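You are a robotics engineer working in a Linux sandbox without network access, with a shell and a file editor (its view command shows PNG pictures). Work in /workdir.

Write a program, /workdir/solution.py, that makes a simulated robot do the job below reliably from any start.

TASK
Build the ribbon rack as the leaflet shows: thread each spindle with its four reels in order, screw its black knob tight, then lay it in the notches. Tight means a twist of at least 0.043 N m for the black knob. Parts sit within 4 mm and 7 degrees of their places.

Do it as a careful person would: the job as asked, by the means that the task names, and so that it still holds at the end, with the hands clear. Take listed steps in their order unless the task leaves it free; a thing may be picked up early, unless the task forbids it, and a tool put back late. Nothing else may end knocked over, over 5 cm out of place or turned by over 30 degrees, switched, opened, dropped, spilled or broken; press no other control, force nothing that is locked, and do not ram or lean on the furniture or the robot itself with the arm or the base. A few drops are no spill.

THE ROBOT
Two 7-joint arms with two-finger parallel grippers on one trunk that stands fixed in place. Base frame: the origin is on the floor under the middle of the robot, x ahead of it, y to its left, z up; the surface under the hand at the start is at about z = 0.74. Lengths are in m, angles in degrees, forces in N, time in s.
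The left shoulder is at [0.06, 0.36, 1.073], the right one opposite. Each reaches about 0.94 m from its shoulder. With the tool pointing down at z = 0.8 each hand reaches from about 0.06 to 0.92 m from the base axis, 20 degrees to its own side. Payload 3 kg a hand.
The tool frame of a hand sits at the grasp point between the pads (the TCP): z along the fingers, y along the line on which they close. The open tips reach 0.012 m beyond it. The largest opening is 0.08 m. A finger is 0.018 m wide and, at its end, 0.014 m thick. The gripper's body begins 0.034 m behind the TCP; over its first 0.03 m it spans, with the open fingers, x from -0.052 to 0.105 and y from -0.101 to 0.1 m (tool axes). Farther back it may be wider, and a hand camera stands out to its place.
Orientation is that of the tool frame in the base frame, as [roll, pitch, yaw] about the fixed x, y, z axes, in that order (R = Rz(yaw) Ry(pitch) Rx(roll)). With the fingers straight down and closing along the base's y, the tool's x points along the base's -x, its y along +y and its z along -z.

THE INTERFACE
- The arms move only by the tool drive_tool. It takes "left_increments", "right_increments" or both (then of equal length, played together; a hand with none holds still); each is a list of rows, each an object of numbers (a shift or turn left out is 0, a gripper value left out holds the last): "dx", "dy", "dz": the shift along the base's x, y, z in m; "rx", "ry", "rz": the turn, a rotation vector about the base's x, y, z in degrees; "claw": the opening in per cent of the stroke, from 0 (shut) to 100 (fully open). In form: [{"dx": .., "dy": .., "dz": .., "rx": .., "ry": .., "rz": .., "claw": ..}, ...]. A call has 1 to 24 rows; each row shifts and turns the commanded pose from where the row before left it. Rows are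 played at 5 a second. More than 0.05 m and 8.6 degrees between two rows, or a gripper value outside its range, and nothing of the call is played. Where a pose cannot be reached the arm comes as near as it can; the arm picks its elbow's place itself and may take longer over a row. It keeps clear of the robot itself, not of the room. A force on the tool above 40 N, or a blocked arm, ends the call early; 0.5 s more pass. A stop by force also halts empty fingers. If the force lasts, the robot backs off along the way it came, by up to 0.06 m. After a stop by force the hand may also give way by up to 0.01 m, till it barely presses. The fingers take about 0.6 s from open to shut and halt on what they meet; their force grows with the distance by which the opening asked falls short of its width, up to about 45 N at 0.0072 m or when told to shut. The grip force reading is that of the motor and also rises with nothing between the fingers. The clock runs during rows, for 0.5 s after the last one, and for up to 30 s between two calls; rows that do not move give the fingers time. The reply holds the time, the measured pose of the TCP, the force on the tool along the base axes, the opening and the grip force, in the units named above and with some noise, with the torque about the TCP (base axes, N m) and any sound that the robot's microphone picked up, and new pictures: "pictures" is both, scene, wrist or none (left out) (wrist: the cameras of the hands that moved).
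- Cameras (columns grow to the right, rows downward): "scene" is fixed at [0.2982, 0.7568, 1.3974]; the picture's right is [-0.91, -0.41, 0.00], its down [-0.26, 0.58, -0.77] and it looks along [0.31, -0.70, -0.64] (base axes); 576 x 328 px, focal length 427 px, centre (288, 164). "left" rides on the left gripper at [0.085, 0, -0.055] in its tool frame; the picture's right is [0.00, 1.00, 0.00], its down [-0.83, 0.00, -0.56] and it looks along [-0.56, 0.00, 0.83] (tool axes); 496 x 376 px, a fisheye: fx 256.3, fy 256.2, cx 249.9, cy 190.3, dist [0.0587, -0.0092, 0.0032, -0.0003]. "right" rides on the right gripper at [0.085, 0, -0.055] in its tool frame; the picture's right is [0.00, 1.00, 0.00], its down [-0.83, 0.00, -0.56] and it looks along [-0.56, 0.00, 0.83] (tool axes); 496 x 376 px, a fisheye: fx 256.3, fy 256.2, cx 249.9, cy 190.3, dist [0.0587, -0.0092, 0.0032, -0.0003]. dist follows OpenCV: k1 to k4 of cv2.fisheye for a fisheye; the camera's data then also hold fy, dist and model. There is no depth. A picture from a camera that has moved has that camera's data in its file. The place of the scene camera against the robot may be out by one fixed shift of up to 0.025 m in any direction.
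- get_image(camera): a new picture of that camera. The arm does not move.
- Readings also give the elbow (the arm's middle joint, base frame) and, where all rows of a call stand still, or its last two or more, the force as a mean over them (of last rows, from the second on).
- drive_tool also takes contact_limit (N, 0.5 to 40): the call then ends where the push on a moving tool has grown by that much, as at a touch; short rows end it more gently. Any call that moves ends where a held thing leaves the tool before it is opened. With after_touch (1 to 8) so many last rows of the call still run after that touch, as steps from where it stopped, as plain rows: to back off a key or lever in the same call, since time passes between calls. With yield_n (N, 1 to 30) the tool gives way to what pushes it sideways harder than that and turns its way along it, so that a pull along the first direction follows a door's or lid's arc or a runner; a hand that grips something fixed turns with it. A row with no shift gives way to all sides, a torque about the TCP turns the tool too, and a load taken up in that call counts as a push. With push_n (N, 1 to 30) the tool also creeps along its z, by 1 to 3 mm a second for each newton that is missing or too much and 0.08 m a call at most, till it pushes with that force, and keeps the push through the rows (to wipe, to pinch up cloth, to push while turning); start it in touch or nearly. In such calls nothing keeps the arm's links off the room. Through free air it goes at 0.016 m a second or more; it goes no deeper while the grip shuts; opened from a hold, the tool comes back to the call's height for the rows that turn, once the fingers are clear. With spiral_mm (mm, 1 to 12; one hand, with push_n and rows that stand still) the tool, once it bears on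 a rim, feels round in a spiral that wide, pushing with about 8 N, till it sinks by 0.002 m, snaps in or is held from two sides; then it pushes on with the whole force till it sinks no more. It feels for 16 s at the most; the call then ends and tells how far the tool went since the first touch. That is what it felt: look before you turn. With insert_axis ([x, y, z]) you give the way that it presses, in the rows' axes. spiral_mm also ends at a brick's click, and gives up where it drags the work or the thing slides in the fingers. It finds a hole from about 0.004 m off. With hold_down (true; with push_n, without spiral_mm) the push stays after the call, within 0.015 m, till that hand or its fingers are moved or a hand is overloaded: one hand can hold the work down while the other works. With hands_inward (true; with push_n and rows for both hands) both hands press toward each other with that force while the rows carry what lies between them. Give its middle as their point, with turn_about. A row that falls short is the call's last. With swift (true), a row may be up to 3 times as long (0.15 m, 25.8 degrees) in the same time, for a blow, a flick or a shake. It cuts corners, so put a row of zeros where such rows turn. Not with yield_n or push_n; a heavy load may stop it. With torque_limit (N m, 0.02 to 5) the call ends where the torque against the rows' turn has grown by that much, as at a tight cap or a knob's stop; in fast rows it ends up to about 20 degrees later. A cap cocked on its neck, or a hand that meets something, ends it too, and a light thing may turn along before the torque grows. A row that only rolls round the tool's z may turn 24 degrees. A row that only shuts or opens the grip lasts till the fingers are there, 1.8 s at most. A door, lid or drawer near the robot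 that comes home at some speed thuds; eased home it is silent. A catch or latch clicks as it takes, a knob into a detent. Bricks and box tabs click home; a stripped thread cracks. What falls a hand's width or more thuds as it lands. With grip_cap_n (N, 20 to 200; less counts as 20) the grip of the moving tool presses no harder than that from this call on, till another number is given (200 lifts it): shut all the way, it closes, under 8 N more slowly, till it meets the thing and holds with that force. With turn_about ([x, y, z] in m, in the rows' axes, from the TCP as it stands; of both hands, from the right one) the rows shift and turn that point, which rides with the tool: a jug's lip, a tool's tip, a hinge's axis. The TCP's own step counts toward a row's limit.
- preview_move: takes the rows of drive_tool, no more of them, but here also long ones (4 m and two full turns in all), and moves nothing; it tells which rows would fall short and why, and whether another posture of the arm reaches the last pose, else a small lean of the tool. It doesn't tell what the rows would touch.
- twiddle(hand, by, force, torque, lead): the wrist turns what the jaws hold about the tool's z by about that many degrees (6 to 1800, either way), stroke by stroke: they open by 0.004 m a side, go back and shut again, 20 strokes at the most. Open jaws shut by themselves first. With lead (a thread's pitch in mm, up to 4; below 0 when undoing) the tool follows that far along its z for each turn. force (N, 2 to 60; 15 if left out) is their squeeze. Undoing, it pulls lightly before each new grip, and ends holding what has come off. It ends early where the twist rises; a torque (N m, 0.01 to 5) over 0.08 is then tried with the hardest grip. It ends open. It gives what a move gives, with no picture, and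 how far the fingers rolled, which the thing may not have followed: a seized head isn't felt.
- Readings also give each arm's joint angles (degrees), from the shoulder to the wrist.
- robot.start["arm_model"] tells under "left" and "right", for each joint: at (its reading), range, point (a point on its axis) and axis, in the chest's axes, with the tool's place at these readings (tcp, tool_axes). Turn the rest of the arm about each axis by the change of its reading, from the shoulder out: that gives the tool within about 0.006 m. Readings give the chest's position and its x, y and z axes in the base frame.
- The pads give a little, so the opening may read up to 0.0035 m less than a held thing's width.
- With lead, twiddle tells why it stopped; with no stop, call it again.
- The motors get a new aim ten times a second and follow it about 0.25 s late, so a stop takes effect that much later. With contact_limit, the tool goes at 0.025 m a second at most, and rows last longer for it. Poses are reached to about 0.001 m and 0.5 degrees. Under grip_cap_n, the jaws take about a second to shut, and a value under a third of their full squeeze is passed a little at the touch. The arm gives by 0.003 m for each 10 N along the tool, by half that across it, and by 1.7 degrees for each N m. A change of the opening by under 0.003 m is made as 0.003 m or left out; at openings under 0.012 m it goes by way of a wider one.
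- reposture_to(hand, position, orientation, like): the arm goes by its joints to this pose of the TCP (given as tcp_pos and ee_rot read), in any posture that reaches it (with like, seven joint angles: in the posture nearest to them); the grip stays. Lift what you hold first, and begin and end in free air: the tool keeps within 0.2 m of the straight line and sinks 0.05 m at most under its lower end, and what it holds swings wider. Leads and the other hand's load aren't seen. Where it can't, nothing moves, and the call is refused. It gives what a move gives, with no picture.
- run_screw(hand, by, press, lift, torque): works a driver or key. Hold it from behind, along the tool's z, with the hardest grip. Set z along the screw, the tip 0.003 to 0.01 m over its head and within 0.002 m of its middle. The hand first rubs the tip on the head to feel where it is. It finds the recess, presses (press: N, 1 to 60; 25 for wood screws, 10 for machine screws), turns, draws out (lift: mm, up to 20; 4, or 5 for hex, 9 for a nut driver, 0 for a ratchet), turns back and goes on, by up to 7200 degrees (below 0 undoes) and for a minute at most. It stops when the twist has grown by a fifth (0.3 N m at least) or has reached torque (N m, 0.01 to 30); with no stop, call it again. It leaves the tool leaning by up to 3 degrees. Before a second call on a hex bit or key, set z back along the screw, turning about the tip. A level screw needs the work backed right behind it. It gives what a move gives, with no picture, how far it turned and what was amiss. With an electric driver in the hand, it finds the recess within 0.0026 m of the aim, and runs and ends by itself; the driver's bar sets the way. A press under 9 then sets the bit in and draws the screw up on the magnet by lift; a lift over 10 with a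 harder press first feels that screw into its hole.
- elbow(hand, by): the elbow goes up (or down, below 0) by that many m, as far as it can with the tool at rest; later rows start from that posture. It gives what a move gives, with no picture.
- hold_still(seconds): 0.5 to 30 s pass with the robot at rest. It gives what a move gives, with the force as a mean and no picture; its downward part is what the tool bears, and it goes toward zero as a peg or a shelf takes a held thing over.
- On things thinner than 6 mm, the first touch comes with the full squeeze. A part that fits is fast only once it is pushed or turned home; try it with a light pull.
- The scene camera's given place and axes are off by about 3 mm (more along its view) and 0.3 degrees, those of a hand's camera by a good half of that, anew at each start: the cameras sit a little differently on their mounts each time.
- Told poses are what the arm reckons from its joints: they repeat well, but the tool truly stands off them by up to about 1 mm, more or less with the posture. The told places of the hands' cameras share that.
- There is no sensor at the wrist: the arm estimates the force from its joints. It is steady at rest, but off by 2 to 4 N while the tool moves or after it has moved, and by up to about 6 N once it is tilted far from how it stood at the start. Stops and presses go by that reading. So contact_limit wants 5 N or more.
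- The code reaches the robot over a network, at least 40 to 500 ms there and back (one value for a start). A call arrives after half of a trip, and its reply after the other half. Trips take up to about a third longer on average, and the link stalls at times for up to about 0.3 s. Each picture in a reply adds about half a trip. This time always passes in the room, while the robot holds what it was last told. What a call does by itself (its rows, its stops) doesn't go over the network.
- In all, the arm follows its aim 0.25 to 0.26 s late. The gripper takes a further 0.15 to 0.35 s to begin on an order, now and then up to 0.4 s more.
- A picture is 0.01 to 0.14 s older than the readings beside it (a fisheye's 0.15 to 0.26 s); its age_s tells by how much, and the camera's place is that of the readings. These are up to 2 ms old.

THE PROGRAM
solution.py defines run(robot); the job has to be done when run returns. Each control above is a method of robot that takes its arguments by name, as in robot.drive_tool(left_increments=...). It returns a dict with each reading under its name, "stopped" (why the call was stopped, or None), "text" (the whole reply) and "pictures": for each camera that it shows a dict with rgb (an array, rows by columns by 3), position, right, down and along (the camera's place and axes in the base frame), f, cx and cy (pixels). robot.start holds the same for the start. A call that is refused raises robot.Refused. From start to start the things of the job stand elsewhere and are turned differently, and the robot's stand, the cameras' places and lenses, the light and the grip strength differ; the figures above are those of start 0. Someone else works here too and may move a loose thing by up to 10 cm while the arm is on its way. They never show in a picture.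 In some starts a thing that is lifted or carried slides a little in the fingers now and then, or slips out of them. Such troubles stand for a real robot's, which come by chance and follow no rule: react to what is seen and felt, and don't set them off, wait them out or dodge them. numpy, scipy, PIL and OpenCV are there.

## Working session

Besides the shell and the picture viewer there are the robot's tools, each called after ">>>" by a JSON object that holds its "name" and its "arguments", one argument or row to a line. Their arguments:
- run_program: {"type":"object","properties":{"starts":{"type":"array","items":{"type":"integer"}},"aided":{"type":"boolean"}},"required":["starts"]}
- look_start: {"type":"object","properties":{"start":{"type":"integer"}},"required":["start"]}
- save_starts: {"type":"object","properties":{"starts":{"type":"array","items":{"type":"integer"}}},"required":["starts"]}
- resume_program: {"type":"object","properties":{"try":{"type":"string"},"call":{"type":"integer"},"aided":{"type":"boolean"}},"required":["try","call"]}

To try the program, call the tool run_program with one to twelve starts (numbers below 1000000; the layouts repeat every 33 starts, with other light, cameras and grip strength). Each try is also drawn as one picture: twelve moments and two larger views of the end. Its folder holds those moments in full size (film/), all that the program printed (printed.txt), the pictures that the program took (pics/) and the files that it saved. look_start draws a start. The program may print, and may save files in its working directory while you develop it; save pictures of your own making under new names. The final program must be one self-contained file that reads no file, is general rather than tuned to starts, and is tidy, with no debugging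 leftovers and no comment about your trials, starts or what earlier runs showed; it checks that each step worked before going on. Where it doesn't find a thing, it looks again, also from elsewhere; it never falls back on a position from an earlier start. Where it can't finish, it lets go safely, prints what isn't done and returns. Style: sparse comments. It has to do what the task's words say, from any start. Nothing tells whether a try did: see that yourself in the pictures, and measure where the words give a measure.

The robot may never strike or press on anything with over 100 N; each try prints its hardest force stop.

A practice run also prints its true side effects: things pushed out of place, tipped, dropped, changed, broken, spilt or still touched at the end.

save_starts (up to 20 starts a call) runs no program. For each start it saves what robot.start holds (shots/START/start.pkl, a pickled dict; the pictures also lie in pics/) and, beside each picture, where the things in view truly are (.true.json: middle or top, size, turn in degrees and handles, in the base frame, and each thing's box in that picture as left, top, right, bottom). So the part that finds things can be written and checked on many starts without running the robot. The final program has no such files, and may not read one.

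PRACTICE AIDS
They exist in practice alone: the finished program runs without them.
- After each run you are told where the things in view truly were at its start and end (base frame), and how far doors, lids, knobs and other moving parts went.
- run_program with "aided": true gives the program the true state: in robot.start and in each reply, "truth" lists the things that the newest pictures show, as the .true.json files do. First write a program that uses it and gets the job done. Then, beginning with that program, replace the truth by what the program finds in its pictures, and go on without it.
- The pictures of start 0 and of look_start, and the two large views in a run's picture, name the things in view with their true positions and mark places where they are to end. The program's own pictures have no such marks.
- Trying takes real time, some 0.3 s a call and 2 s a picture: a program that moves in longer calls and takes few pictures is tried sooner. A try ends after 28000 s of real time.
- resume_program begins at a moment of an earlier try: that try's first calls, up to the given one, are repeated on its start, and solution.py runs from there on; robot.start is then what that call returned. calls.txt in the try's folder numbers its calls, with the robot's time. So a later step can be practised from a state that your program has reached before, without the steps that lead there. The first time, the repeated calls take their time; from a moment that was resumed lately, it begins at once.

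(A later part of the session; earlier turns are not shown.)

```bash
cd /workdir; cat src/a_geometry.py src/b_parts.py src/c_vision.py
```

```text
"""Builds the ribbon rack: two cheeks in the base, two threaded spindles in the notches."""
import collections
import contextlib
import copy
import itertools

import cv2
import numpy as np
from scipy.optimize import least_squares
from scipy.spatial import ConvexHull, cKDTree
from scipy.spatial.transform import Rotation

TABLE = 0.74
X, Y, UP = np.eye(3)
FLAT = np.array([1., 1., 0.])
norm = np.linalg.norm


# ---------------------------------------------------------------- geometry

def rot(vector):
    return Rotation.from_rotvec(vector, degrees=True).as_matrix()


def rotvec(R):
    return Rotation.from_matrix(R).as_rotvec(degrees=True)


def unit(v):
    return v / np.maximum(norm(v, axis=-1, keepdims=True), 1e-12)


def heading(angle):
    a = np.radians(angle)
    return np.stack([np.cos(a), np.sin(a), 0 * a], -1)


def bearing(v):
    return np.degrees(np.arctan2(v[..., 1], v[..., 0]))


def wrap(angle):
    return (angle + 180) % 360 - 180


def pose(p=(0, 0, 0), R=np.eye(3)):
    T = np.eye(4)
    T[:3, :3], T[:3, 3] = R, p
    return T


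def inv(T):
    return pose(-T[:3, 3] @ T[:3, :3], T[:3, :3].T)


def apply(T, points):
    return points @ T[:3, :3].T + T[:3, 3]


def raised(T, by):
    return pose(UP * by) @ T


def apart(A, B):
    return norm(A[:3, 3] - B[:3, 3])


def nudge(change):
    return pose(change[:3], rot(change[3:6]))


class Piece:
    """A convex solid of one tint; shapes are lists of pieces. Pieces tinted like the table only hide others."""

    def __init__(self, tint, points):
        hull = ConvexHull(points)
        self.tint = tint
        self.points = hull.points[hull.vertices]
        self.planes = np.unique(hull.equations.round(7), axis=0)
        self.centre = self.points.mean(0)
        self.radius = norm(self.points - self.centre, axis=1).max()
        a, b = hull.points[hull.simplices], hull.points[np.roll(hull.simplices, 1, 1)]
        cloud = np.linspace(a, b, int(self.radius / .004) + 2).reshape(-1, 3)
        self.cloud = cloud[np.unique(np.rint(cloud / min(.007 + self.radius / 20, .02)), axis=0, return_index=True)[1]]

    def moved(self, T):
        piece, normals = copy.copy(self), self.planes[:, :3] @ T[:3, :3].T
        piece.points, piece.centre, piece.cloud = (apply(T, p) for p in (self.points, self.centre, self.cloud))
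        piece.planes = np.c_[normals, self.planes[:, 3] - normals @ T[:3, 3]]
        return piece

    def entry(self, origin, rays):
        """How far each ray runs before it enters the piece."""
        depth = np.full(len(rays), np.inf)
        to = self.centre - origin
        close = to @ to - np.maximum(rays @ to, 0) ** 2 < self.radius ** 2
        if close.any():
            slope = rays[close] @ self.planes[:, :3].T + 1e-12
            t = -(self.planes[:, :3] @ origin + self.planes[:, 3]) / slope
            near, far = np.where(slope < 0, t, -np.inf).max(1), np.where(slope > 0, t, np.inf).min(1)
            depth[close] = np.where((near < far) & (near > 0), near, np.inf)
        return depth


def turned(tint, *profile):
    """A round piece from (radius, height) pairs in mm."""
    ring = heading(np.arange(0, 360, 12)) * 1.0036
    return Piece(tint, np.vstack([ring * r + UP * z for r, z in profile]) / 1000)


def box(tint, xs, ys, zs):
    return Piece(tint, np.array(list(itertools.product(xs, ys, zs))) / 1000)


def plate(tint, xs, *corners):
    """A flat piece from (y, z) corners in mm."""
    return Piece(tint, np.array([(x, y, z) for x in xs for y, z in corners]) / 1000)


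def slab(tint, half_x, half_y, corner, zs):
    arc = heading(np.arange(0, 91, 30))[:, :2] * corner + [half_x - corner, half_y - corner]
    return Piece(tint, np.array([(i * x, j * y, z) for x, y in arc for i in (1, -1) for j in (1, -1) for z in zs]) / 1000)


# ---------------------------------------------------------------- the parts

# log colour against the table top: (brightness, red - green, green - blue) and the spread of each
TINTS = {
    'table': ((-.05, 0, 0), (.3, .055, .06)),
    'white': ((.2, 0, 0), (.3, .07, .07)),
    'black': ((-1.15, .01, -.06), (.3, .09, .1)),
    'wood': ((-.25, .17, .24), (.4, .07, .09)),
    'brown': ((-1.15, .31, .25), (.4, .08, .1)),
    'red': ((-.85, 1.05, -.08), (.5, .22, .14)),
    'orange': ((-.55, .62, .7), (.5, .13, .17)),
    'yellow': ((-.35, .16, 1.05), (.5, .11, .25)),
    'green': ((-.75, -.56, .62), (.5, .16, .17)),
    'teal': ((-.65, -.95, -.03), (.5, .25, .13)),
    'blue': ((-.65, -.4, -.65), (.5, .15, .17)),
    'purple': ((-.55, .36, -.68), (.5, .12, .15)),
    'pink': ((-.15, .54, -.29), (.45, .13, .11)),
}
TINT_INDEX = {name: i for i, name in enumerate(TINTS)}
TINT_MEAN, TINT_SPREAD = np.array(list(TINTS.values()), np.float32).transpose(1, 0, 2)

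# from the leaflet, head to knob: the front spindle (ruler side), then the back one
ORDER = (('red', 'orange', 'yellow', 'green'), ('teal', 'blue', 'purple', 'pink'))
REELS = ORDER[0] + ORDER[1]

REEL, COLLAR, SHOULDER, TIP, MIDDLE = .024, .029, .129, .134, .079  # a reel's height; heights on a spindle
SLOT, NOTCH, BASE_TOP, TAB, AXLE = .059, .034, .014, .008, .0555  # on the base
SPREAD = 0, .002, .002, .004, 0  # how the reels and the knob sit along a level spindle
LEAFLET_LEAN = .577


def cheek_shape():
    faces = (-4.5, 4.5)
    pieces = [plate('brown', faces, (-60, 8), (60, 8), (60, 46), (-60, 46)),
              plate('brown', faces, (-34, 0), (34, 0), (35, 8), (-35, 8)),
              plate('brown', faces, (-27.3, 46), (27.3, 46), (27.3, 62), (23.5, 70), (-23.5, 70), (-27.3, 62))]
    for s in (1, -1):
        pieces.append(plate('brown', faces, (40.7 * s, 46), (60 * s, 46), (60 * s, 58), (52 * s, 70), (44.5 * s, 70), (40.7 * s, 62)))
    return pieces


def reel_shape(tint):
    return [turned(tint, (23.5, 1.1), (23.5, 22.9)), *(turned(tint, (24.9, z), (24.9, z + .1)) for z in (0, 23.9)),
            *(turned('table', (25, z), (25, z + 1.1)) for z in (.05, 22.85)), turned('white', (12, -.05), (12, 24.05))]


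SHAPES = {
    'base': [slab('wood', 84.1, 81.1, 8, (13.9, 14)), slab('brown', 85, 82, 9, (0, 13)),
             box('brown', (53.5, 64.5), (-36, 36), (13.9, 14.05)), box('brown', (-53.5, -64.5), (-36, 36), (13.9, 14.05)),
             box('yellow', (-76, 76), (-77, -65), (13.9, 14.05))],
    'block': [slab('wood', 50, 55, 6, (0, 15.5))],
    'leaflet': [Piece('table', [(x + z * LEAFLET_LEAN, y, z) for x in (-.005, .01) for y in (-.235, .235) for z in (0, .27)])],
    'cheek': cheek_shape(),
    'spindle': [turned('wood', (16.8, 0), (17.8, 1), (17.8, 13.4)), turned('wood', (11, 26), (11, 29)),
                turned('wood', (4.9, 13), (4.9, 128.3)), turned('yellow', (2.7, 128.3), (2.7, 133.5))],
    'knob': [turned('black', (14.7, 17), (14.7, 29), (12.8, 31)), turned('black', (5.8, 3), (5.8, 17)), turned('black', (11, 0), (11, 3))],
    **{tint: reel_shape(tint) for tint in REELS},
}

# the gripper in its tool frame; the finger is the one on +y, shut
PALM = [box('table', (-24, 24), (-101, 101), (-34, -110)), box('table', (-53, -30), (-20, 20), (-42, -85))]
FINGER = [box('black', (-9.5, 9.5), (0, 14), (-9, 12)), plate('table', (-10, 10), (0, -8), (14, -4), (27, -22), (27, -34), (8, -34))]
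CAMERA = pose((.085, 0, -.055), np.array([[0, -.8266, -.5628], [1, 0, 0], [0, -.5628, .8266]]))


# ---------------------------------------------------------------- vision

def log_colour(rgb):
    r, g, b = np.moveaxis(np.log(rgb + 4), -1, 0)
    return np.stack([(r + g + b) / 3, r - g, g - b], -1)


def cast(origin, rays, scene):
    """Depth and tint of the first hit of each ray in a list of (pieces, pose); the tint is -1 for none."""
    depth, tint = np.full(len(rays), np.inf), np.full(len(rays), -1)
    for pieces, T in scene:
        o, d = apply(inv(T), origin), rays @ T[:3, :3]
        for piece in pieces:
            t = piece.entry(o, d)
            tint[t < depth] = TINT_INDEX[piece.tint]
            depth = np.minimum(depth, t)
    return depth, tint


class Camera:
    """A hand's fisheye: its mount, the error of its arm's readings and the table's colour in it."""

    def __init__(self):
        self.mount, self.offset = CAMERA, np.zeros(3)
        self.table = None


class View:
    def __init__(self, camera, picture, told, width, held=()):
        self.camera, self.told, self.width, self.held = camera, told, width, list(held)
        self.rgb = np.float32(picture['rgb'])
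        self.size = np.array(self.rgb.shape[1::-1])
        self.focal, self.centre = np.array([picture['f'], picture['fy']]), np.array([picture['cx'], picture['cy']]) - .5
        self.lens = np.r_[np.array(picture['dist'])[::-1], 1]
        grid = np.stack(np.meshgrid(*(np.arange(2, n, 4) for n in self.size)), -1)
        rays = self.rays(grid.reshape(-1, 2))
        hidden = np.isfinite(cast(self.origin, rays, self.hand + self.held)[0]).reshape(grid.shape[:2])
        self.free = cv2.dilate(np.uint8(hidden), np.ones((3, 3))) == 0
        self.table = self.table_colour(rays[self.free.ravel()], self.rgb[2::4, 2::4][self.free])

    def table_colour(self, rays, rgb):
        spot = self.origin + rays * ((self.origin[2] - TABLE) / np.maximum(-rays[:, 2], 1e-3))[:, None]
        colour = log_colour(rgb[(abs(spot[:, 0] - .69) < .19) & (abs(spot[:, 1]) < .6)])
        if self.camera.table is None:
            self.camera.table = np.median(colour, 0)
        grey = colour[norm(colour[:, 1:] - self.camera.table[1:], axis=1) < .1]
        if len(grey) > 200:
            self.camera.table = np.r_[np.percentile(grey[:, 0], 60), self.camera.table[1:]]
        return np.float32(self.camera.table)

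    @property
    def tool(self):
        return pose(self.camera.offset) @ self.told

    @property
    def hand(self):
        return [(PALM, self.tool)] + [(FINGER, self.tool @ pose(Y * s * self.width / 2, np.diag([s, s, 1]))) for s in (1, -1)]

    @property
    def place(self):
        return self.tool @ self.camera.mount

    @property
    def origin(self):
        return self.place[:3, 3]

    def project(self, points):
        q = apply(inv(self.place), points)
        r = np.hypot(q[..., 0], q[..., 1]) + 1e-12
        t = np.minimum(np.arctan2(r, q[..., 2]), 1.6)
        return self.centre + self.focal * q[..., :2] * (t * np.polyval(self.lens, t * t) / r)[..., None]

    def rays(self, pixels):
        q = (pixels - self.centre) / self.focal
        t = r = norm(q, axis=-1, keepdims=True) + 1e-12
        for _ in range(5):
            t = r / np.polyval(self.lens, t * t)
        return np.concatenate([q * np.sin(t) / r, np.cos(t)], -1) @ self.place[:3, :3].T

    def shows(self, pixels):
        return (abs(pixels - self.size / 2) < self.size / 2 - 4).all(-1) & (norm(pixels - self.centre, axis=-1) < 285)

    def likeness(self, rgb):
        """The share of each tint in each colour."""
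        colour = log_colour(rgb) - self.table
        miss = sum(((colour[..., i, None] - TINT_MEAN[:, i]) / TINT_SPREAD[:, i]) ** 2 for i in range(3))
        weight = (1 + miss / 6) ** -4.5
        return weight / weight.sum(-1, keepdims=True)

    def outline(self, pieces, T, others):
        """Points on the visible outline of a part, their normals in the picture and the tints inside and outside."""
        eye = apply(inv(T), self.origin)
        found = []
        for piece in [p for p in pieces if p.tint != 'table']:
            along = unit(piece.centre - eye)
            right = unit(np.cross(along, [.3, .5, .81]))
            d = piece.points - eye
            flat = d @ np.array([right, np.cross(along, right)]).T / np.maximum(d @ along, 1e-4)[:, None]
            loop = piece.points[cv2.convexHull(np.float32(flat), returnPoints=False)[:, 0]]
            edges = np.roll(loop, -1, 0) - loop
            pixels = self.project(apply(T, loop))
            ends = np.cumsum(np.r_[0, norm(np.roll(pixels, -1, 0) - pixels, axis=1) + 1e-9])
            at = np.interp(np.arange(1, ends[-1], max(2.5, ends[-1] / 120)), ends, np.arange(len(ends)))
            i = np.minimum(at.astype(int), len(loop) - 1)
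            found.append(np.c_[loop[i] + edges[i] * (at - i)[:, None], unit(edges[i]), np.full(len(i), TINT_INDEX[piece.tint])])
        found = np.vstack(found)
        points, inner = found[:, :3], found[:, 6].astype(int)
        pixels = self.project(apply(T, points))
        normals = unit(self.project(apply(T, points + 1e-4 * found[:, 3:6])) - pixels)[:, ::-1] * [1, -1]
        probes = pixels + normals * np.array([-.8, .8, 2.5])[:, None, None]
        rays = self.rays(probes.reshape(-1, 2))
        depth, tint = (a.reshape(3, -1) for a in cast(self.origin, rays, [(pieces, T)] + others + self.held))
        hand = cast(self.origin, rays, self.hand)[0].reshape(3, -1)
        own = norm(points - eye, axis=1)
        keep = (tint[0] == inner) & (tint[1] != inner) & (tint[2] != inner) & self.shows(pixels)
        keep &= (depth[1:].min(0) > own * .96) & (hand.min(0) > own + .025) & (depth[0] > own * .88)
        return points[keep], normals[keep], inner[keep], tint[1, keep]

    def edges(self, pixels, normals, inner, reach):
        """Where along each normal the inner tint ends, in pixels, and how plainly."""
        steps = np.arange(-reach - 3, reach + 4)
        path = np.float32(pixels[:, None] + normals[:, None] * steps[:, None])
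        across = np.float32(normals[:, None, ::-1] * [1, -1])
        rgb = sum(cv2.remap(self.rgb, path + k * across, None, cv2.INTER_LINEAR, borderMode=cv2.BORDER_REPLICATE) for k in (-1, 0, 1)) / 3
        n = np.arange(len(pixels))
        like = self.likeness(rgb)
        like[..., 1] += like[..., 0]
        like = like[n, :, inner]
        colour = log_colour(rgb) * [.6, 1, 1]
        plain = np.maximum(like[:, :-6] + like[:, 1:-5] - like[:, 5:-1] - like[:, 6:], 0) / 2
        slope = norm(colour[:, 4:-2] - colour[:, 2:-4], axis=-1)
        best = np.argmax((plain + .02) * slope / (1 + (steps[3:-3] / (reach + 1)) ** 2), 1)
        window = rgb[n[:, None], best[:, None] + np.arange(7)]
        middle = window.mean(1, keepdims=True) + 4
        linear = (window / middle) @ np.array([[.2, 1, 0], [.2, -1, 1], [.2, 0, -1]])
        drops = -np.diff(linear, axis=1)
        drops = np.maximum((drops * drops[:, 1:5].sum(1, keepdims=True)).sum(-1), 0)
        drops = np.maximum(drops - .3 * drops.max(1, keepdims=True), 1e-12)
        return best - reach + drops @ np.arange(-2.5, 3) / drops.sum(1), plain[n, best]


def fit(pieces, T, views, slack, frame=None, others=(), reaches=(9, 5, 3, 3)):
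    """Lays a part's outline on the pictures. slack: how far it may shift (m) and turn (degrees) in the frame's axes.
    Gives the pose, the share of the outline that was found and the number of its points in sight."""
    frame = pose(T[:3, 3]) if frame is None else frame
    slack, local = np.array(slack, float), inv(frame) @ T
    free = np.flatnonzero(slack)
    state, quality = np.zeros(6), 0.

    def placed(s):
        return frame @ nudge(s * slack) @ local

    for reach in reaches:
        marks = []
        for view in views:
            points, normals, inner, _ = view.outline(pieces, placed(state), list(others))
            if len(points):
                pixels = view.project(apply(placed(state), points))
                coarse = np.hypot(.9, .08 / norm(apply(placed(state), points) - view.origin, axis=1))
                shift, plain = view.edges(pixels, normals, inner, round(reach * coarse.mean()))
                marks.append((view, points, normals / coarse[:, None], ((pixels * normals).sum(1) + shift) / coarse, plain))
        if not marks:
            return T, 0., 0

        def misses(s):
            moved_to = placed(s)
            return np.concatenate([(v.project(apply(moved_to, p)) * n).sum(1) - at for v, p, n, at, _ in marks])

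        trust = np.minimum(np.concatenate([m[4] for m in marks]) / .4, 1)
        miss = misses(state)
        J = np.array([(misses(state + np.eye(6)[i] * .01) - miss) / .01 for i in free]).T.reshape(len(miss), -1)
        step = np.zeros(len(free))
        for scale in np.geomspace(reach, reach / 5, 6):
            w = trust / (1 + ((miss + J @ step) / scale) ** 2) ** 2
            step = -np.linalg.solve(J.T * w @ J + np.eye(len(free)) * 3, J.T @ (w * miss) + state[free] * 3)
        state[free] += step
        quality = (trust / (1 + ((miss + J @ step) / 1.3) ** 4)).sum() / (len(miss) + 5)
    return placed(state), quality, len(miss)
```

```bash
cd /workdir; cat src/d_search.py src/e_arm.py src/f_plan.py
```

```text
class Votes:
    """How many of the views see each tint through each cell above the table."""
    CELL = .004
    LEVELS = TABLE + np.array([.012, .026, .044, .066, .095, .125])

    def __init__(self, views):
        self.xs, self.ys = np.arange(.42, 1.04, self.CELL), np.arange(-.66, .68, self.CELL)
        cells = np.stack(np.meshgrid(self.LEVELS, self.ys, self.xs, indexing='ij')[::-1], -1)
        total, weight = 0, 0
        for view in views:
            pixels = view.project(cells)
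            u, v = np.moveaxis(np.clip(pixels + .5, 0, view.size - 1).astype(int), -1, 0)
            w = np.float32(view.shows(pixels) * view.free[v // 4, u // 4] * (.25 / norm(cells - view.origin, axis=-1)) ** 3)
            total = total + view.likeness(cv2.GaussianBlur(view.rgb, (0, 0), .7))[v, u] * w[..., None]
            weight = weight + w
        self.share = total / (weight[..., None] + .1)

    def pattern(self, pieces, rest):
        """The votes that a part would get, less their mean, by (level, tint)."""
        corners = apply(rest, np.vstack([p.points for p in pieces]))
        n = int(norm(corners[:, :2], axis=1).max() / self.CELL) + 5
        span = np.arange(-n, n + 1) * self.CELL
        eyes = heading(np.arange(0, 360, 45)) * np.array([.08, .2] * 4)[:, None] + UP * (TABLE + .32)
        kernels = {}
        for level in np.flatnonzero(self.LEVELS < corners[:, 2].max() + .006):
            cells = np.stack(np.meshgrid(span, span, self.LEVELS[level]), -1).reshape(-1, 3)
            seen = np.array([cast(eye, unit(cells - eye), [(pieces, rest)])[1] for eye in eyes]).reshape(-1, len(span), len(span))
            near = cv2.dilate(np.uint8((seen >= 0).mean(0) > .45), cv2.getStructuringElement(cv2.MORPH_ELLIPSE, (9, 9))) > 0
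            for tint in np.unique(seen[seen > TINT_INDEX['white']]):
                share = (seen == tint).mean(0)
                if share.max() > .45:
                    kernels[level, tint] = np.float32((share - share[near].mean()) * near)
        return kernels

    def peaks(self, pieces, rest, yaws, count=4):
        """The likeliest poses of a part that rests so, with their scores."""
        kernels = self.pattern(pieces, rest)
        power = {key: (k * k).sum() for key, k in kernels.items()}
        scores = np.zeros((len(yaws), len(self.ys), len(self.xs)), np.float32)
        for (level, tint), kernel in kernels.items():
            share, middle = np.ascontiguousarray(self.share[level, ..., tint]), len(kernel) // 2
            for i, yaw in enumerate(yaws):
                turned_kernel = cv2.warpAffine(kernel, cv2.getRotationMatrix2D((middle, middle), -float(yaw), 1), kernel.shape)
                scores[i] += cv2.filter2D(share, -1, turned_kernel) / power[level, tint] ** .5
        best = scores.max(0) / sum(p ** .5 for p in power.values())
        rows, cols = np.nonzero((best == cv2.dilate(best, np.ones((7, 7)))) & (best > .2))
        order = np.argsort(-best[rows, cols])[:count]
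        return [(best[r, c], pose((self.xs[c], self.ys[r], 0), rot(UP * yaws[scores[:, r, c].argmax()])) @ rest)
                for r, c in zip(rows[order], cols[order])]

    def leaflet(self):
        """The pose of the leaflet's foot: the leaning plane on which the views agree about printed colours."""
        printed = (self.share[..., TINT_INDEX['black']:] ** 2).sum(-1)
        level, along = np.meshgrid(np.arange(1, len(self.LEVELS)), np.arange(-.18, .181, .008))
        back = (self.LEVELS[level] - TABLE) * LEAFLET_LEAN
        feet = np.stack(np.meshgrid(np.arange(.86, .97, self.CELL), np.arange(-.3, .4, .01)), -1).reshape(-1, 1, 1, 2)
        best = 0, None
        for yaw in range(-24, 25, 2):
            spots = feet + np.stack([back, along], -1) @ rot(UP * yaw)[:2, :2].T
            col, line = np.moveaxis(np.rint((spots - [self.xs[0], self.ys[0]]) / self.CELL).astype(int), -1, 0)
            score = printed[level, line, np.minimum(col, len(self.xs) - 1)].mean((1, 2))
            if score.max() > best[0]:
                best = score.max(), pose((*feet[score.argmax()].ravel(), TABLE), rot(UP * yaw))
        return best[1]


def calibrate(views, reels):
    """Fits each camera's mount and each arm's offset so that all views agree on the reels' white rings."""
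    cameras, marks = list(dict.fromkeys(view.camera for view in views)), []
    for view in views:
        seen = []
        for i, (pieces, T, others) in enumerate(reels):
            T, quality, _ = fit(pieces, T, [view], (.01, .01, 0, 0, 0, 0), others=others, reaches=(7, 4))
            if quality > .4:
                T, quality, _ = fit(pieces[-1:], T, [view], (.01, .01, 0, 0, 0, 0), others=others + [(pieces[:-1], T)], reaches=(2, 2))
                if quality > .65:
                    seen.append([i, *view.project(apply(T, UP * REEL))])
        if seen:
            marks.append((view, np.array(seen)))
    tops = np.array([apply(T, UP * REEL) for _, T, _ in reels])
    spread = np.array([.003] * 3 + [.4] * 3 + [.0007, .0007, .001])
    size = len(cameras) * len(spread)

    def misses(x):
        for camera, change in zip(cameras, x[:size].reshape(len(cameras), -1) * spread):
            camera.mount, camera.offset = CAMERA @ nudge(change), change[6:]
        points = tops + x[size:].reshape(-1, 2) @ np.eye(2, 3) * .01
        return np.concatenate([(v.project(points[m[:, 0].astype(int)]) - m[:, 1:]).ravel() / .3 for v, m in marks] + [x])

    misses(least_squares(misses, np.zeros(size + 2 * len(reels)), loss='soft_l1').x)


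# ---------------------------------------------------------------- the arms

class Trouble(Exception):
    pass


DOWN = np.diag([-1., 1., -1.])


def attitude(yaw, lean=(0, 0)):
    """Fingers down, the camera looking toward yaw, the fingers then leant toward (x, y) in degrees."""
    return rot([lean[1], -lean[0], 0]) @ rot(UP * yaw) @ DOWN


def yaw_and_lean(R):
    z = R[:, 2]
    lean = unit(z[:2]) * np.degrees(np.arctan2(norm(z[:2]), -z[2]))
    return bearing((attitude(0, lean).T @ R)[:, 0] * [1, -1, 1]), lean


def row(shift=(0, 0, 0), turn=(0, 0, 0)):
    return dict(zip(('dx', 'dy', 'dz', 'rx', 'ry', 'rz'), map(float, [*shift, *turn])))


def claw(width):
    return {'claw': float(np.clip(width / .0008, 0, 100))}


class Arm:
    def __init__(self, robot, readings, name):
        self.robot, self.readings, self.name = robot, readings, name
        self.side = 1 if name == 'left' else -1
        self.shoulder = readings['chest position'] + readings['arm_model'][name]['point'][0] @ np.array(readings['chest axes'])
        self.home = pose((.42, .58 * self.side, 1.), attitude(0))
        self.camera = Camera()
        self.load = self.grasp = self.grip = None  # the thing held, its pose in the tool's frame and the grip on it

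    def read(self, key):
        return np.array(self.readings[f'{self.name}_{key}'])

    @property
    def told(self):
        return pose(self.read('tcp_pos'), Rotation.from_euler('xyz', self.read('ee_rot'), degrees=True).as_matrix())

    @property
    def tool(self):
        return pose(self.camera.offset) @ self.told

    @property
    def width(self):
        return float(self.read('gripper_width'))

    def links(self, poses):
        """With the elbow up: the wrist's middle from the shoulder, the forearm's axis and the way from wrist to flange."""
        z = poses[..., :3, 2]
        flange = poses[..., :3, 3] - .207 * z - self.shoulder
        forearm = unit(flange * FLAT)
        for _ in range(3):
            out = unit(forearm - z * (forearm * z).sum(-1, keepdims=True))
            wrist = flange - .088 * out
            span = norm(wrist, axis=-1)
            dip = np.arccos(np.clip((span ** 2 + .0476) / (.7856 * span), -1, 1)) + .2116 - np.arcsin(wrist[..., 2] / span)
            forearm = unit(wrist * FLAT) * np.cos(dip)[..., None] - UP * np.sin(dip)[..., None]
        return wrist, forearm, out

    def posture(self, poses):
        """How far the arm is stretched, and the wrist's three angles, the last from mid range."""
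        x, z = poses[..., :3, 0], poses[..., :3, 2]
        wrist, forearm, out = self.links(poses)
        twist = np.arccos(np.clip((unit(np.cross(forearm, z)) * unit(np.cross(UP, wrist))).sum(-1), -1, 1))
        bend = np.arccos(np.clip((forearm * z).sum(-1), -1, 1))
        roll = np.arctan2((np.cross(out, x) * z).sum(-1), -(out * x).sum(-1))
        return norm(wrist, axis=-1), np.degrees(twist), np.degrees(bend), wrap(np.degrees(roll) * self.side + 45)

    def strain(self, poses):
        """How awkward each pose is; infinite where it is out of reach."""
        stretch, twist, bend, roll = self.posture(poses)
        cost = np.maximum(stretch - .69, 0) * 60 + (twist / 60) ** 2 * 15 / (bend + 1) + (roll / 150) ** 6 + abs(roll) * .001
        return np.where((stretch < .716) & (twist < 95) & (bend > 6 + twist / 5) & (abs(roll) < 152), cost, np.inf)

    def between(self, start, goal, step=.04):
        """Poses on the straight way to a goal, turning the way that keeps the wrist in its range."""
        ends = []
        for T in (start, goal):
            yaw, lean = yaw_and_lean(T[:3, :3])
            near = bearing(T[:3, 3] - self.shoulder) + (self.posture(T)[3] - 45) * self.side
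            ends.append(np.r_[T[:3, 3], near + wrap(yaw - near), lean])
        change = ends[1] - ends[0]
        count = int(max(norm(change[:3]) / step, (abs(change[3]) + norm(change[4:])) / 8)) + 1
        return [pose(s[:3], attitude(s[3], s[4:])) for s in np.linspace(*ends, count + 1)[1:]]

    def drive(self, rows, **options):
        for i in range(0, len(rows), 24):
            reply = self.robot.drive_tool(**{f'{self.name}_increments': rows[i:i + 24]}, **options)
            self.readings.update(reply)
            if self.load:
                self.load.T = self.tool @ self.grasp
                if self.width < self.grip.girth - .004 or 'left the tool' in (reply['stopped'] or ''):
                    thing, self.load = self.load, None
                    thing.lost = True
                    raise Trouble(f'the {thing.name} slipped out')
            if reply['stopped']:
                return reply['stopped']

    def lift_elbow(self):
        wrist, elbow = unit(self.links(self.tool)[0]), self.read('elbow') - self.shoulder
        if abs(unit(elbow - wrist * (elbow @ wrist)) @ unit(np.cross(UP, wrist))) > .4:
            with contextlib.suppress(self.robot.Refused):
                self.readings.update(self.robot.elbow(hand=self.name, by=.2))

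    def rows(self, goals, step=.04):
        rows, now = [], self.tool
        for goal in goals:
            for T in self.between(now, goal, step):
                rows.append(row(T[:3, 3] - now[:3, 3], rotvec(T[:3, :3] @ now[:3, :3].T)))
                now = T
            rows.append(row())
        return rows

    def miss(self, goal):
        """The distance from a pose, a degree counting as a millimetre."""
        return max(norm(goal[:3, 3] - self.tool[:3, 3]), norm(rotvec(goal[:3, :3] @ self.tool[:3, :3].T)) / 1000)

    def move(self, *goals, within=.004, step=.04, width=None):
        for _ in range(4):
            rows = self.rows(goals, step)
            rows[-1].update(claw(width) if width else {})
            stopped = self.drive(rows)
            if stopped:
                raise Trouble(f'the {self.name} arm stopped: {stopped}')
            if len(rows) > 4:
                self.lift_elbow()
            goals = goals[-1:]
            if self.miss(goals[0]) < within:
                return
        if self.miss(goals[0]) > max(within, .0015):
            raise Trouble(f'the {self.name} arm fell short')

    def feel(self, goal, force=8):
        """Goes slowly toward a pose until it touches; gives the way that was left."""
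        self.drive(self.rows([goal], .01), contact_limit=force)
        return norm(goal[:3, 3] - self.tool[:3, 3])

    def jaws(self, width):
        self.drive([claw(width)])

    def look(self):
        self.drive([row()])
        reply = self.robot.get_image(camera=self.name)
        self.readings.update(reply)
        return View(self.camera, reply['pictures'][self.name], self.told, self.width, [self.load.body] if self.load else [])


# ---------------------------------------------------------------- things and grips

# boxes round the hand by their corners, for y > 0; the first two ride with the finger
HAND = np.array([[(-10.5, 0, -5), (10.5, 15, 12)], [(-10.5, 0, -34), (10.5, 27, -5)], [(-24, 0, -50), (24, 102, -34)],
                 [(-33, 0, -110), (33, 102, -50)], [(-54, 0, -110), (0, 21, -42)], [(30, 0, -110), (113, 18, -44)],
                 [(-55, 0, -260), (55, 55, -110)]]) / 1000
ROUND = np.array([pose(R=rot(UP * a)) for a in range(0, 360, 10)])
ANGLES = (0, 10, -10, 20, -20, 30, 38, 45, 52, -35, -45, -55)


def hand_boxes(width):
    boxes = HAND.copy()
    boxes[:2, :, 1] += width / 2
    return boxes


def fill(boxes, count):
    """Points through the boxes and their mirror images."""
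    steps = np.array(list(itertools.product(np.linspace(0, 1, count), repeat=3)))
    points = (boxes[:, :1] + (boxes[:, 1:] - boxes[:, :1]) * steps).reshape(-1, 3)
    return np.vstack([points, points * [1, -1, 1]])


def distance(boxes, T, points):
    """From the boxes at a pose, and their mirror images, to the nearest of the points."""
    local = apply(inv(T), points)[:, None]
    local[..., 1] = abs(local[..., 1])
    return (np.maximum(np.maximum(boxes[:, 0] - local, local - boxes[:, 1]), 0) ** 2).sum(-1).min(initial=1) ** .5


class Grip:
    """A tool pose in a part's frame, the part's width there and how much the grip is disliked."""

    def __init__(self, girth, T, cost=0):
        self.girth, self.T, self.cost = girth, T, cost
        self.opening = min(girth * 1.1 + .016, .08)

    def turned(self, turn):
        return Grip(self.girth, turn @ self.T, self.cost)


def grip_at(girth, height, angle, shift=0, back=0, turn=0):
    """A grip near a part's axis, the fingers swung by angle from the top about their closing line."""
    T = pose(R=rot(UP * turn)) @ pose((shift, 0, height), rot(Y * angle) @ DOWN) @ pose(-UP * back)
    return Grip(girth, T, 20 * abs(shift) + 200 * back)


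BY_KNOB = grip_at(.029, SHOULDER + .027, 0)
BY_REELS = [Grip(.049, grip_at(0, COLLAR + 2 * REEL, 90 + a, shift=.006).T @ pose(R=rot(UP * turn)), turn / 400 + abs(a) / 20)
            for a in (0, 15, -15) for turn in (0, 180)]
BY_EDGES = [Grip(.062, pose((.0085, y, .039), rot(Y * -90) @ rot(UP * a)), 1) for y in (.048, -.048) for a in (90, -90)]


class Thing:
    def __init__(self, kind, T):
        self.kind, self.T = kind, T
        self.name = kind + ' reel' * (kind in REELS)
        self.core, self.parts, self.lost = SHAPES[kind], {}, False  # parts: the things mounted on it, with their seats
        self.turns, self.tilts, grips = ROUND, [0], []  # the poses that look alike, and the ways it can rest
        if kind == 'cheek':
            self.turns, self.tilts = ROUND[::18], [0, 90]
            grips = [grip_at(.009, .058, a, s, turn=90) for a in ANGLES for s in (0, .016, -.016, .05, -.05)] + BY_EDGES
        elif kind == 'spindle':
            self.tilts = [0, 96.3]
            grips = [grip_at(.01, .11, a) for a in ANGLES] + [grip_at(.01, .06, a, back=.008) for a in (55, -55)]
        elif kind == 'knob':
            self.tilts = [0, 90, 180]
            grips = [grip_at(.029, .025, a, back=b) for a in (*ANGLES, 135, -135) for b in (0, .005, .009)]
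        elif kind in REELS:
            self.turns, self.tilts = np.vstack([ROUND, pose(UP * REEL, rot(Y * 180)) @ ROUND]), [0, 90]
            grips = [grip_at(.049, .02, a, back=b) for a in ANGLES for b in (0, .005)]
        self.grips = [grip for grip in grips if distance(HAND[2:], grip.T, self.points) > .004]

    @property
    def pieces(self):
        pieces, level = list(self.core), self.kind == 'spindle' and abs(self.T[2, 2]) < .5
        for (part, seat), slide in zip(self.parts.items(), SPREAD):
            pieces += [p.moved(raised(seat, slide * level)) for p in part.pieces]
        return pieces

    @property
    def body(self):
        return self.pieces, self.T

    @property
    def points(self):
        return np.vstack([p.cloud for p in self.pieces if p.tint != 'white' and (p.tint != 'table' or p is self.core[0])])

    @property
    def cloud(self):
        return apply(self.T, self.points)

    @property
    def upright(self):
        return (self.T @ self.turns)[:, 2, 2].max() > .99

    @property
    def plain(self):
        """Whether it looks the same from all sides."""
        return abs(self.T[2, 2]) > .99 and self.kind not in ('base', 'block', 'cheek')

    def resting(self, tilt):
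        T = pose(R=rot(Y * tilt))
        corners = apply(T, np.vstack([p.points for p in self.pieces]))
        return pose(UP * (TABLE - corners[:, 2].min()) - (corners.min(0) + corners.max(0)) * FLAT / 2) @ T


def room(arm, poses, width, points, load=None):
    """The gap between the hand, with its wrist and its load, and the points, at each pose; none if it meets the table."""
    boxes = hand_boxes(width)
    if load:
        cloud = apply(arm.grasp, load.points)
        boxes = np.vstack([boxes, [[cloud.min(0) * [1, 0, 1], np.maximum(cloud.max(0), cloud.min(0) * [1, -1, 1])]]])
    lowest = (poses[:, 2, :3] @ fill(boxes, 2).T).min(1) + poses[:, 2, 3]
    gaps = np.where(lowest > TABLE + .0005, 1., 0.)
    wrist, forearm, _ = arm.links(poses)
    for k in np.flatnonzero(gaps):
        near = points[norm(points - poses[k, :3, 3], axis=1) < .2 + .25 * norm(poses[k, :2, 2])]
        limb = arm.shoulder + wrist[k] - forearm[k] * np.array([0, .08, .16])[:, None]
        gaps[k] = min(distance(boxes, poses[k], near), norm(near[:, None] - limb, axis=-1).min(initial=1) - .075)
    return gaps


def cheapest(arm, poses, width, points, bound=np.inf):
    """The cost and index of the best pose for the hand to come down to."""
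    lean = np.degrees(np.arccos(np.clip(-poses[:, 2, 2], -1, 1)))
    costs = np.where(lean < 57, arm.strain(poses) + (lean / 25) ** 2 + lean / 40 + (poses[:, 2, 1] / .07) ** 2, np.inf)
    best = bound, None
    for k in np.argsort(costs):
        if costs[k] >= best[0]:
            break
        way = np.array([raised(poses[k], h) for h in ((0, .025, .05, .08) if lean[k] > 5 else (0,))])
        gap = room(arm, way, width, points).min()
        if gap > .004:
            best = min(best, (costs[k] + (max(.025 - gap, 0) / .01) ** 2, k), key=lambda b: b[0])
    return best if best[1] is not None else (np.inf, None)


def meeting(giver, held, taker, grip):
    """The cost and the giver's tool pose for holding a thing out so that the taker can get a grip on it."""
    relative = inv(held.T) @ grip.T
    if not -.5 < relative[2, 2] < .7:
        return np.inf, None
    boxes, points = hand_boxes(grip.opening), fill(hand_boxes(held.opening), 6)
    gap = min(distance(boxes, relative @ pose(-UP * back), points) for back in (0, .03))
    up, across = -unit(UP + relative[:3, 2]), unit(relative[:3, 2] - UP)
    level = pose(R=np.array([across, np.cross(up, across), up])) @ pose(-relative[:3, 3])
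    poses = np.array([pose((x, .04, .965), rot(UP * (90 * giver.side + a))) @ level for x in (.62, .68) for a in range(-30, 31, 15)])
    costs = giver.strain(poses) + taker.strain(poses @ relative) + (max(.025 - gap, 0) / .01) ** 2 + 10 * abs(poses[:, 2, 1])
    return costs.min() if gap > .004 else np.inf, poses[costs.argmin()]
```

```bash
cd /workdir; cat src/g_handling.py
```

```text
# ---------------------------------------------------------------- finding, lifting and putting down

# hand poses for looking over the table, for the left arm: x, y, z, yaw, forward lean
SURVEY = ((.55, .42, 1.02, 0, 0), (.72, .40, 1., 0, 0), (.70, .12, 1., 0, 0), (.66, -.06, .96, -80, 0),
          (.62, .04, .97, -170, 22), (.56, -.04, .96, 50, 0), (.55, .14, 1.02, 0, 0))
FOUND = .5


class Handling:
    def __init__(self, robot):
        readings = dict(robot.start)
        self.arms = [Arm(robot, readings, name) for name in ('left', 'right')]
        self.things, self.surveys = [], 0

    def all(self, *kinds):
        return [t for t in self.things if t.kind in kinds]

    def other(self, arm):
        return self.arms[arm is self.arms[0]]

    def holder(self, thing):
        return next((arm for arm in self.arms if arm.load is thing), None)

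    def obstacles(self, *but):
        return np.vstack([np.empty((0, 3))] + [t.cloud for t in self.things if t not in but and not self.holder(t)])

    def around(self, thing, but=None):
        others = [t for t in self.things if t not in (thing, but) and t.kind != 'leaflet' and not t.lost and not self.holder(t)]
        return [t.body for t in others if apart(t.T, thing.T) < .3]

    def travel(self, arm, goal, width=None):
        """Up, across as low as is safe, and down."""
        if not self.other(arm).load and goal is not arm.home:
            self.park(self.other(arm))
        start, points = arm.tool, self.obstacles()
        for z in max(start[2, 3], goal[2, 3]) + np.arange(0, .2, .012):
            first, last = raised(start, z - start[2, 3]), raised(goal, z - goal[2, 3])
            way = np.array([first] + arm.between(first, last, .02))
            if room(arm, way, max(arm.width, width or 0), points, arm.load).min() > .018:
                break
        arm.move(*[first] * int(apart(first, start) > .003), last, width=width)
        if apart(last, goal) > .001:
            arm.move(goal)

    def park(self, arm):
        if arm.miss(arm.home) > .02:
            self.travel(arm, arm.home)

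    def see(self, thing, views):
        """Corrects a resting thing's pose from pictures; tells whether it was there."""
        slack = .006, .006, 0, 0, 0, 0 if thing.plain else 4
        T, quality, _ = fit(*thing.body, views, slack, others=self.around(thing))
        if quality > FOUND:
            thing.T = T
        return quality > FOUND

    def expect(self, thing, view):
        before = thing.T
        if not self.see(thing, [view]) or apart(thing.T, before) > .008:
            raise Trouble(f'the {thing.name} is not where it was')

    def survey(self):
        """Pictures of the whole table, from other places each time; a hand with a load looks alone."""
        views, aside = [], heading(130 * self.surveys) * .025 * bool(self.surveys)
        self.surveys += 1
        for arm in [arm for arm in self.arms if arm.load] or self.arms:
            hang = apply(arm.grasp, arm.load.points)[:, 2].max() if arm.load else 0
            for x, y, z, yaw, lean in SURVEY:
                goal = pose(aside + (x, y * arm.side, max(z, .93 + hang)), attitude(yaw * arm.side, (lean, 0)))
                self.travel(arm, goal, None if arm.load else .08)
                views.append(arm.look())
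        return views

    def search(self, thing, views, votes, tilts):
        """Looks for a lost thing where the votes suggest it: flat on the table, or else on something or askew."""
        last, best, core = thing.T, (FOUND, None), thing.core[0]
        alike = [apply(t.T, p.centre) for t in self.things if not t.lost for p in t.pieces if p.points.shape == core.points.shape and p.tint == core.tint]
        starts = []
        for tilt in tilts:
            thing.T = thing.resting(tilt)
            starts += [T for _, T in votes.peaks(*thing.body, np.arange(0, 1 if thing.plain else 360, 6))]
        for heights, give, handicap in (((0,), 0, 0), ((0, .012, .024), 1, .08)):
            for T, height in itertools.product(starts, heights):
                thing.T = raised(T, height)
                slack = .006, .006, .005 * give, 6 * give, 6 * give, 0 if thing.plain else 4
                T, quality, _ = fit(*thing.body, views, slack, others=self.around(thing))
                if quality - handicap > best[0] and all(norm(apply(T, core.centre) - p) > .015 for p in alike):
                    best = quality - handicap, T
            if best[0] > .66:
                break
        thing.lost = best[1] is None
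        thing.T = last if thing.lost else best[1]
        if not thing.plain and len(thing.turns) > 2:
            thing.T = thing.T @ pose(R=rot(UP * bearing(thing.T[2, :3])))

    def plan(self, thing, goal, target=None, without=None, grips=None):
        """The cheapest (cost, arm, grip) that takes a thing from where it is to a goal pose on a target."""
        best, here, there = (np.inf, None, None), self.obstacles(thing, without), self.obstacles(thing, without, target)
        for grip, arm in itertools.product(grips or thing.grips, self.arms):
            options, cost = thing.turns @ grip.T, grip.cost + .3 * (arm.miss(arm.home) < .02)
            if goal is not None:
                cost += cheapest(arm, goal @ options, grip.opening, there, best[0] - cost)[0]
            if cost < best[0]:
                first, k = cheapest(arm, thing.T @ options, grip.opening, here, best[0] - cost)
                if k is not None:
                    best = cost + first, arm, grip.turned(thing.turns[k])
        return best

    def plan_pass(self, giver, held, thing, goal, target):
        """The cheapest (cost, giver's tool pose, taker's grip) for passing a thing to the hand that can take it to a goal."""
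        best, taker, there = (np.inf, None, None), self.other(giver), self.obstacles(thing, target)
        for grip in thing.grips:
            last = grip.cost + cheapest(taker, goal @ thing.turns @ grip.T, grip.opening, there, best[0])[0]
            for option in map(grip.turned, thing.turns if last < best[0] else []):
                cost, T = meeting(giver, held, taker, option)
                if cost + last < best[0]:
                    best = cost + last, T, option
        return best

    def plan_relay(self, thing, goal, target):
        """The cheapest (cost, arm, grip) for lifting a thing that is then passed to the other hand."""
        best, here = (np.inf, None, None), self.obstacles(thing)
        for grip, arm in itertools.product(thing.grips, self.arms):
            for turns in [thing.turns] if len(thing.turns) > 2 else thing.turns[:, None]:
                cost, k = cheapest(arm, thing.T @ turns @ grip.T, grip.opening, here, best[0] - grip.cost)
                if k is not None:
                    cost += grip.cost + self.plan_pass(arm, grip.turned(turns[k]), thing, goal, target)[0]
                    best = min(best, (cost, arm, grip.turned(turns[k])), key=lambda b: b[0])
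        return best

    def reach(self, arm, goal, target):
        """Of the load's poses that look like a goal, the one that the hand reaches best, if any."""
        goals = goal @ arm.load.turns
        k = cheapest(arm, goals @ inv(arm.grasp), arm.grip.opening, self.obstacles(target))[1]
        return None if k is None else goals[k]

    def close_on(self, arm, thing, grip):
        tool = thing.T @ grip.T
        if arm.feel(tool, 10) > .004:
            raise Trouble(f'the fingers met something beside the {thing.name}')
        arm.move(tool, within=.0006)
        arm.jaws(0)
        if abs(arm.width - grip.girth) > .003:
            arm.jaws(grip.opening)
            raise Trouble(f'the {thing.name} is not between the fingers')

    def pick(self, arm, thing, grip):
        rise = max(thing.cloud[:, 2].max() + .032 - (thing.T @ grip.T)[2, 3], .035)
        self.travel(arm, raised(thing.T @ grip.T, rise), grip.opening)
        self.expect(thing, arm.look())
        self.close_on(arm, thing, grip)
        self.expect(thing, arm.look())
        arm.load, arm.grasp, arm.grip = thing, inv(arm.tool) @ thing.T, grip

    def check_grasp(self, arm, view):
        """Measures how the load now sits in the fingers."""
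        thing, best, view.held = arm.load, (.42, None), []
        for drop, slide in itertools.product((0, .005, .01, .016), (0, -.003, .003) if thing.parts else (0,)):
            T = raised(thing.T, -drop) @ pose(UP * slide)
            T, quality, _ = fit(thing.pieces, T, [view], (.003, .0005, .004, .3, 2, .5), view.tool, self.around(thing))
            if quality > best[0] + .03:
                best = quality, T
            if best[0] > .8:
                break
        if best[1] is None:
            raise Trouble(f'the {thing.name} has moved in the fingers')
        arm.grasp, thing.T = inv(view.tool) @ best[1], best[1]
        view.held = [thing.body]

    def hand_over(self, giver, tool, grip):
        thing, taker = giver.load, self.other(giver)
        self.travel(giver, tool)
        self.check_grasp(giver, giver.look())
        ready = thing.T @ grip.T @ pose(-UP * .065)
        self.travel(taker, pose(Y * taker.side * .13) @ ready, grip.opening)
        taker.move(ready)
        view = taker.look()
        T, quality, _ = fit(*thing.body, [view], (.002, .002, .002, 1.5, 1.5, 1.5), thing.T @ grip.T)
        if quality < .4 or giver.width < giver.grip.girth - .004:
            raise Trouble(f'the {thing.name} is not where it was held out')
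        thing.T = T
        self.close_on(taker, thing, grip)
        taker.load, taker.grasp, taker.grip = thing, inv(taker.tool) @ thing.T, grip
        giver.load = None
        giver.jaws(giver.grip.opening)
        back = giver.tool @ pose(-UP * .06)
        giver.move(back, pose(Y * giver.side * .1) @ back)
        self.park(giver)

    def lift(self, thing, goal, target=None, grips=None):
        """Gets a thing into a hand that can take it to a goal; gives that arm, if there is one."""
        for arm in self.arms:
            if arm.load and arm.load is not thing:
                self.shift(arm.load, False)
        arm, long = self.holder(thing), thing.kind == 'cheek' or BY_KNOB in thing.grips
        if not arm:
            _, arm, grip = self.plan(thing, goal, target, grips=grips)
            if not arm and long:
                _, arm, grip = self.plan_relay(thing, goal, target)
            if not arm:
                return None
            self.pick(arm, thing, grip)
        if self.reach(arm, goal, target) is not None:
            return arm
        if long:
            _, tool, grip = self.plan_pass(arm, Grip(arm.grip.girth, inv(arm.grasp)), thing, goal, target)
            if grip:
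                self.hand_over(arm, tool, grip)
                return self.other(arm)

    def lower(self, arm, goal, target, clear, beyond=.002):
        """Carries the load over a goal pose, measures it and the target there, and lowers it from a clear height."""
        thing, frame = arm.load, target or Thing('block', pose())
        seat = inv(frame.T) @ goal
        for aside in (0, .0012, -.0012):
            self.travel(arm, raised(frame.T @ seat, clear + .035) @ inv(arm.grasp))
            view = arm.look()
            self.check_grasp(arm, view)
            if target:
                self.expect(target, view)
            tool = frame.T @ pose(X * aside) @ seat @ inv(arm.grasp)
            arm.move(raised(tool, clear), within=.0004, step=.02)
            arm.feel(raised(tool, -beyond))
            if arm.tool[2, 3] - tool[2, 3] < .003:
                return
            arm.move(raised(tool, clear + .01), step=.02)
        raise Trouble(f'the {thing.name} catches on its way down')

    @staticmethod
    def let_go(arm, thing, opening=None):
        """Opens and draws back; gives a view of what was left."""
        arm.load = None
        arm.jaws(opening or arm.grip.opening)
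        back = arm.tool @ pose(-UP * .02)
        arm.move(back, raised(back, max(thing.cloud[:, 2].max() + .045 - back[2, 3], .02)), step=.02)
        return arm.look()

    def spots(self, thing, shared, away=None):
        """Free places on the table, the best first; shared: both hands reach them."""
        stays = thing.upright and not self.holder(thing)
        grid = np.stack(np.meshgrid(np.arange(.52, .84, .01), np.arange(-.5, .55, .01), 0), -1).reshape(-1, 3)
        grid = np.vstack([grid, thing.T[:3, 3] * FLAT])
        reach = np.array([norm((grid - arm.shoulder) * FLAT, axis=1) for arm in self.arms])
        reach = reach.max(0) if shared else reach.min(0)
        cost = np.where(reach < .775, (np.maximum(.62 - grid[:, 0], 0) / .06) ** 2 + np.maximum(reach - .75, 0) * 20, np.inf)
        for other in self.things:
            if other is not thing:
                cloud = other.cloud
                gap = cKDTree(cloud * FLAT).query(grid)[0]
                wanted = .15 if other is away else .1 if cloud[:, 2].max() > TABLE + .05 else .07 if other.grips else .04
                cost += np.where(gap > .035, (np.maximum(wanted - gap, 0) / .025) ** 2, np.inf)
        cost += norm(grid - thing.T[:3, 3] * FLAT, axis=1)
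        cost[-1] -= 1.5 * stays
        found = []
        for k in np.argsort(cost):
            if np.isfinite(cost[k]) and len(found) < 6 and all(norm(grid[k] - spot) > .04 for spot in found):
                found.append(grid[k])
        return found

    def shift(self, thing, shared, away=None):
        """Stands a thing on a free place, unless it is on one; what is upside down is first laid on its side."""
        spots = self.spots(thing, shared, away)
        goals = [pose(spot + UP * TABLE) for spot in spots]
        if thing.T[2, 2] < -.9 and not thing.upright:
            goals = [pose(spot, rot(UP * yaw)) @ thing.resting(90) for spot in spots for yaw in range(0, 360, 90)]
        for goal in goals:
            if thing.upright and not self.holder(thing) and apart(goal, thing.T) < .004:
                return
            arm = self.lift(thing, goal)
            if arm:
                self.lower(arm, self.reach(arm, goal, None), None, .008)
                view = self.let_go(arm, thing)
                thing.T = goal
                return self.expect(thing, view)
        raise Trouble(f'no way to move the {thing.name} to a free place')

    def fetch(self, thing, goal, target, grips=None):
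        """Lifts a thing for a goal, if need be after standing it up, clearing the way or bringing it nearer."""
        for _ in range(5):
            if thing.kind in (*REELS, 'knob') and not thing.upright:
                self.shift(thing, True)
                continue
            arm = self.lift(thing, goal, target, grips)
            if arm:
                return arm
            near = sorted((t for t in self.all('spindle', 'knob', *REELS) if not t.parts and t not in (thing, target)),
                          key=lambda t: min(apart(t.T, thing.T), apart(t.T, goal)) - .08 * (t.kind == 'spindle'))[:4]
            blocker = next((t for aim in (goal, None) if not self.holder(thing) and not self.plan(thing, aim, target)[1]
                            for t in near if self.plan(thing, aim, target, t)[1]), None)
            if blocker:
                self.shift(blocker, False, thing)
            else:
                self.shift(thing, True)
        raise Trouble(f'no way to lift the {thing.name}')
```

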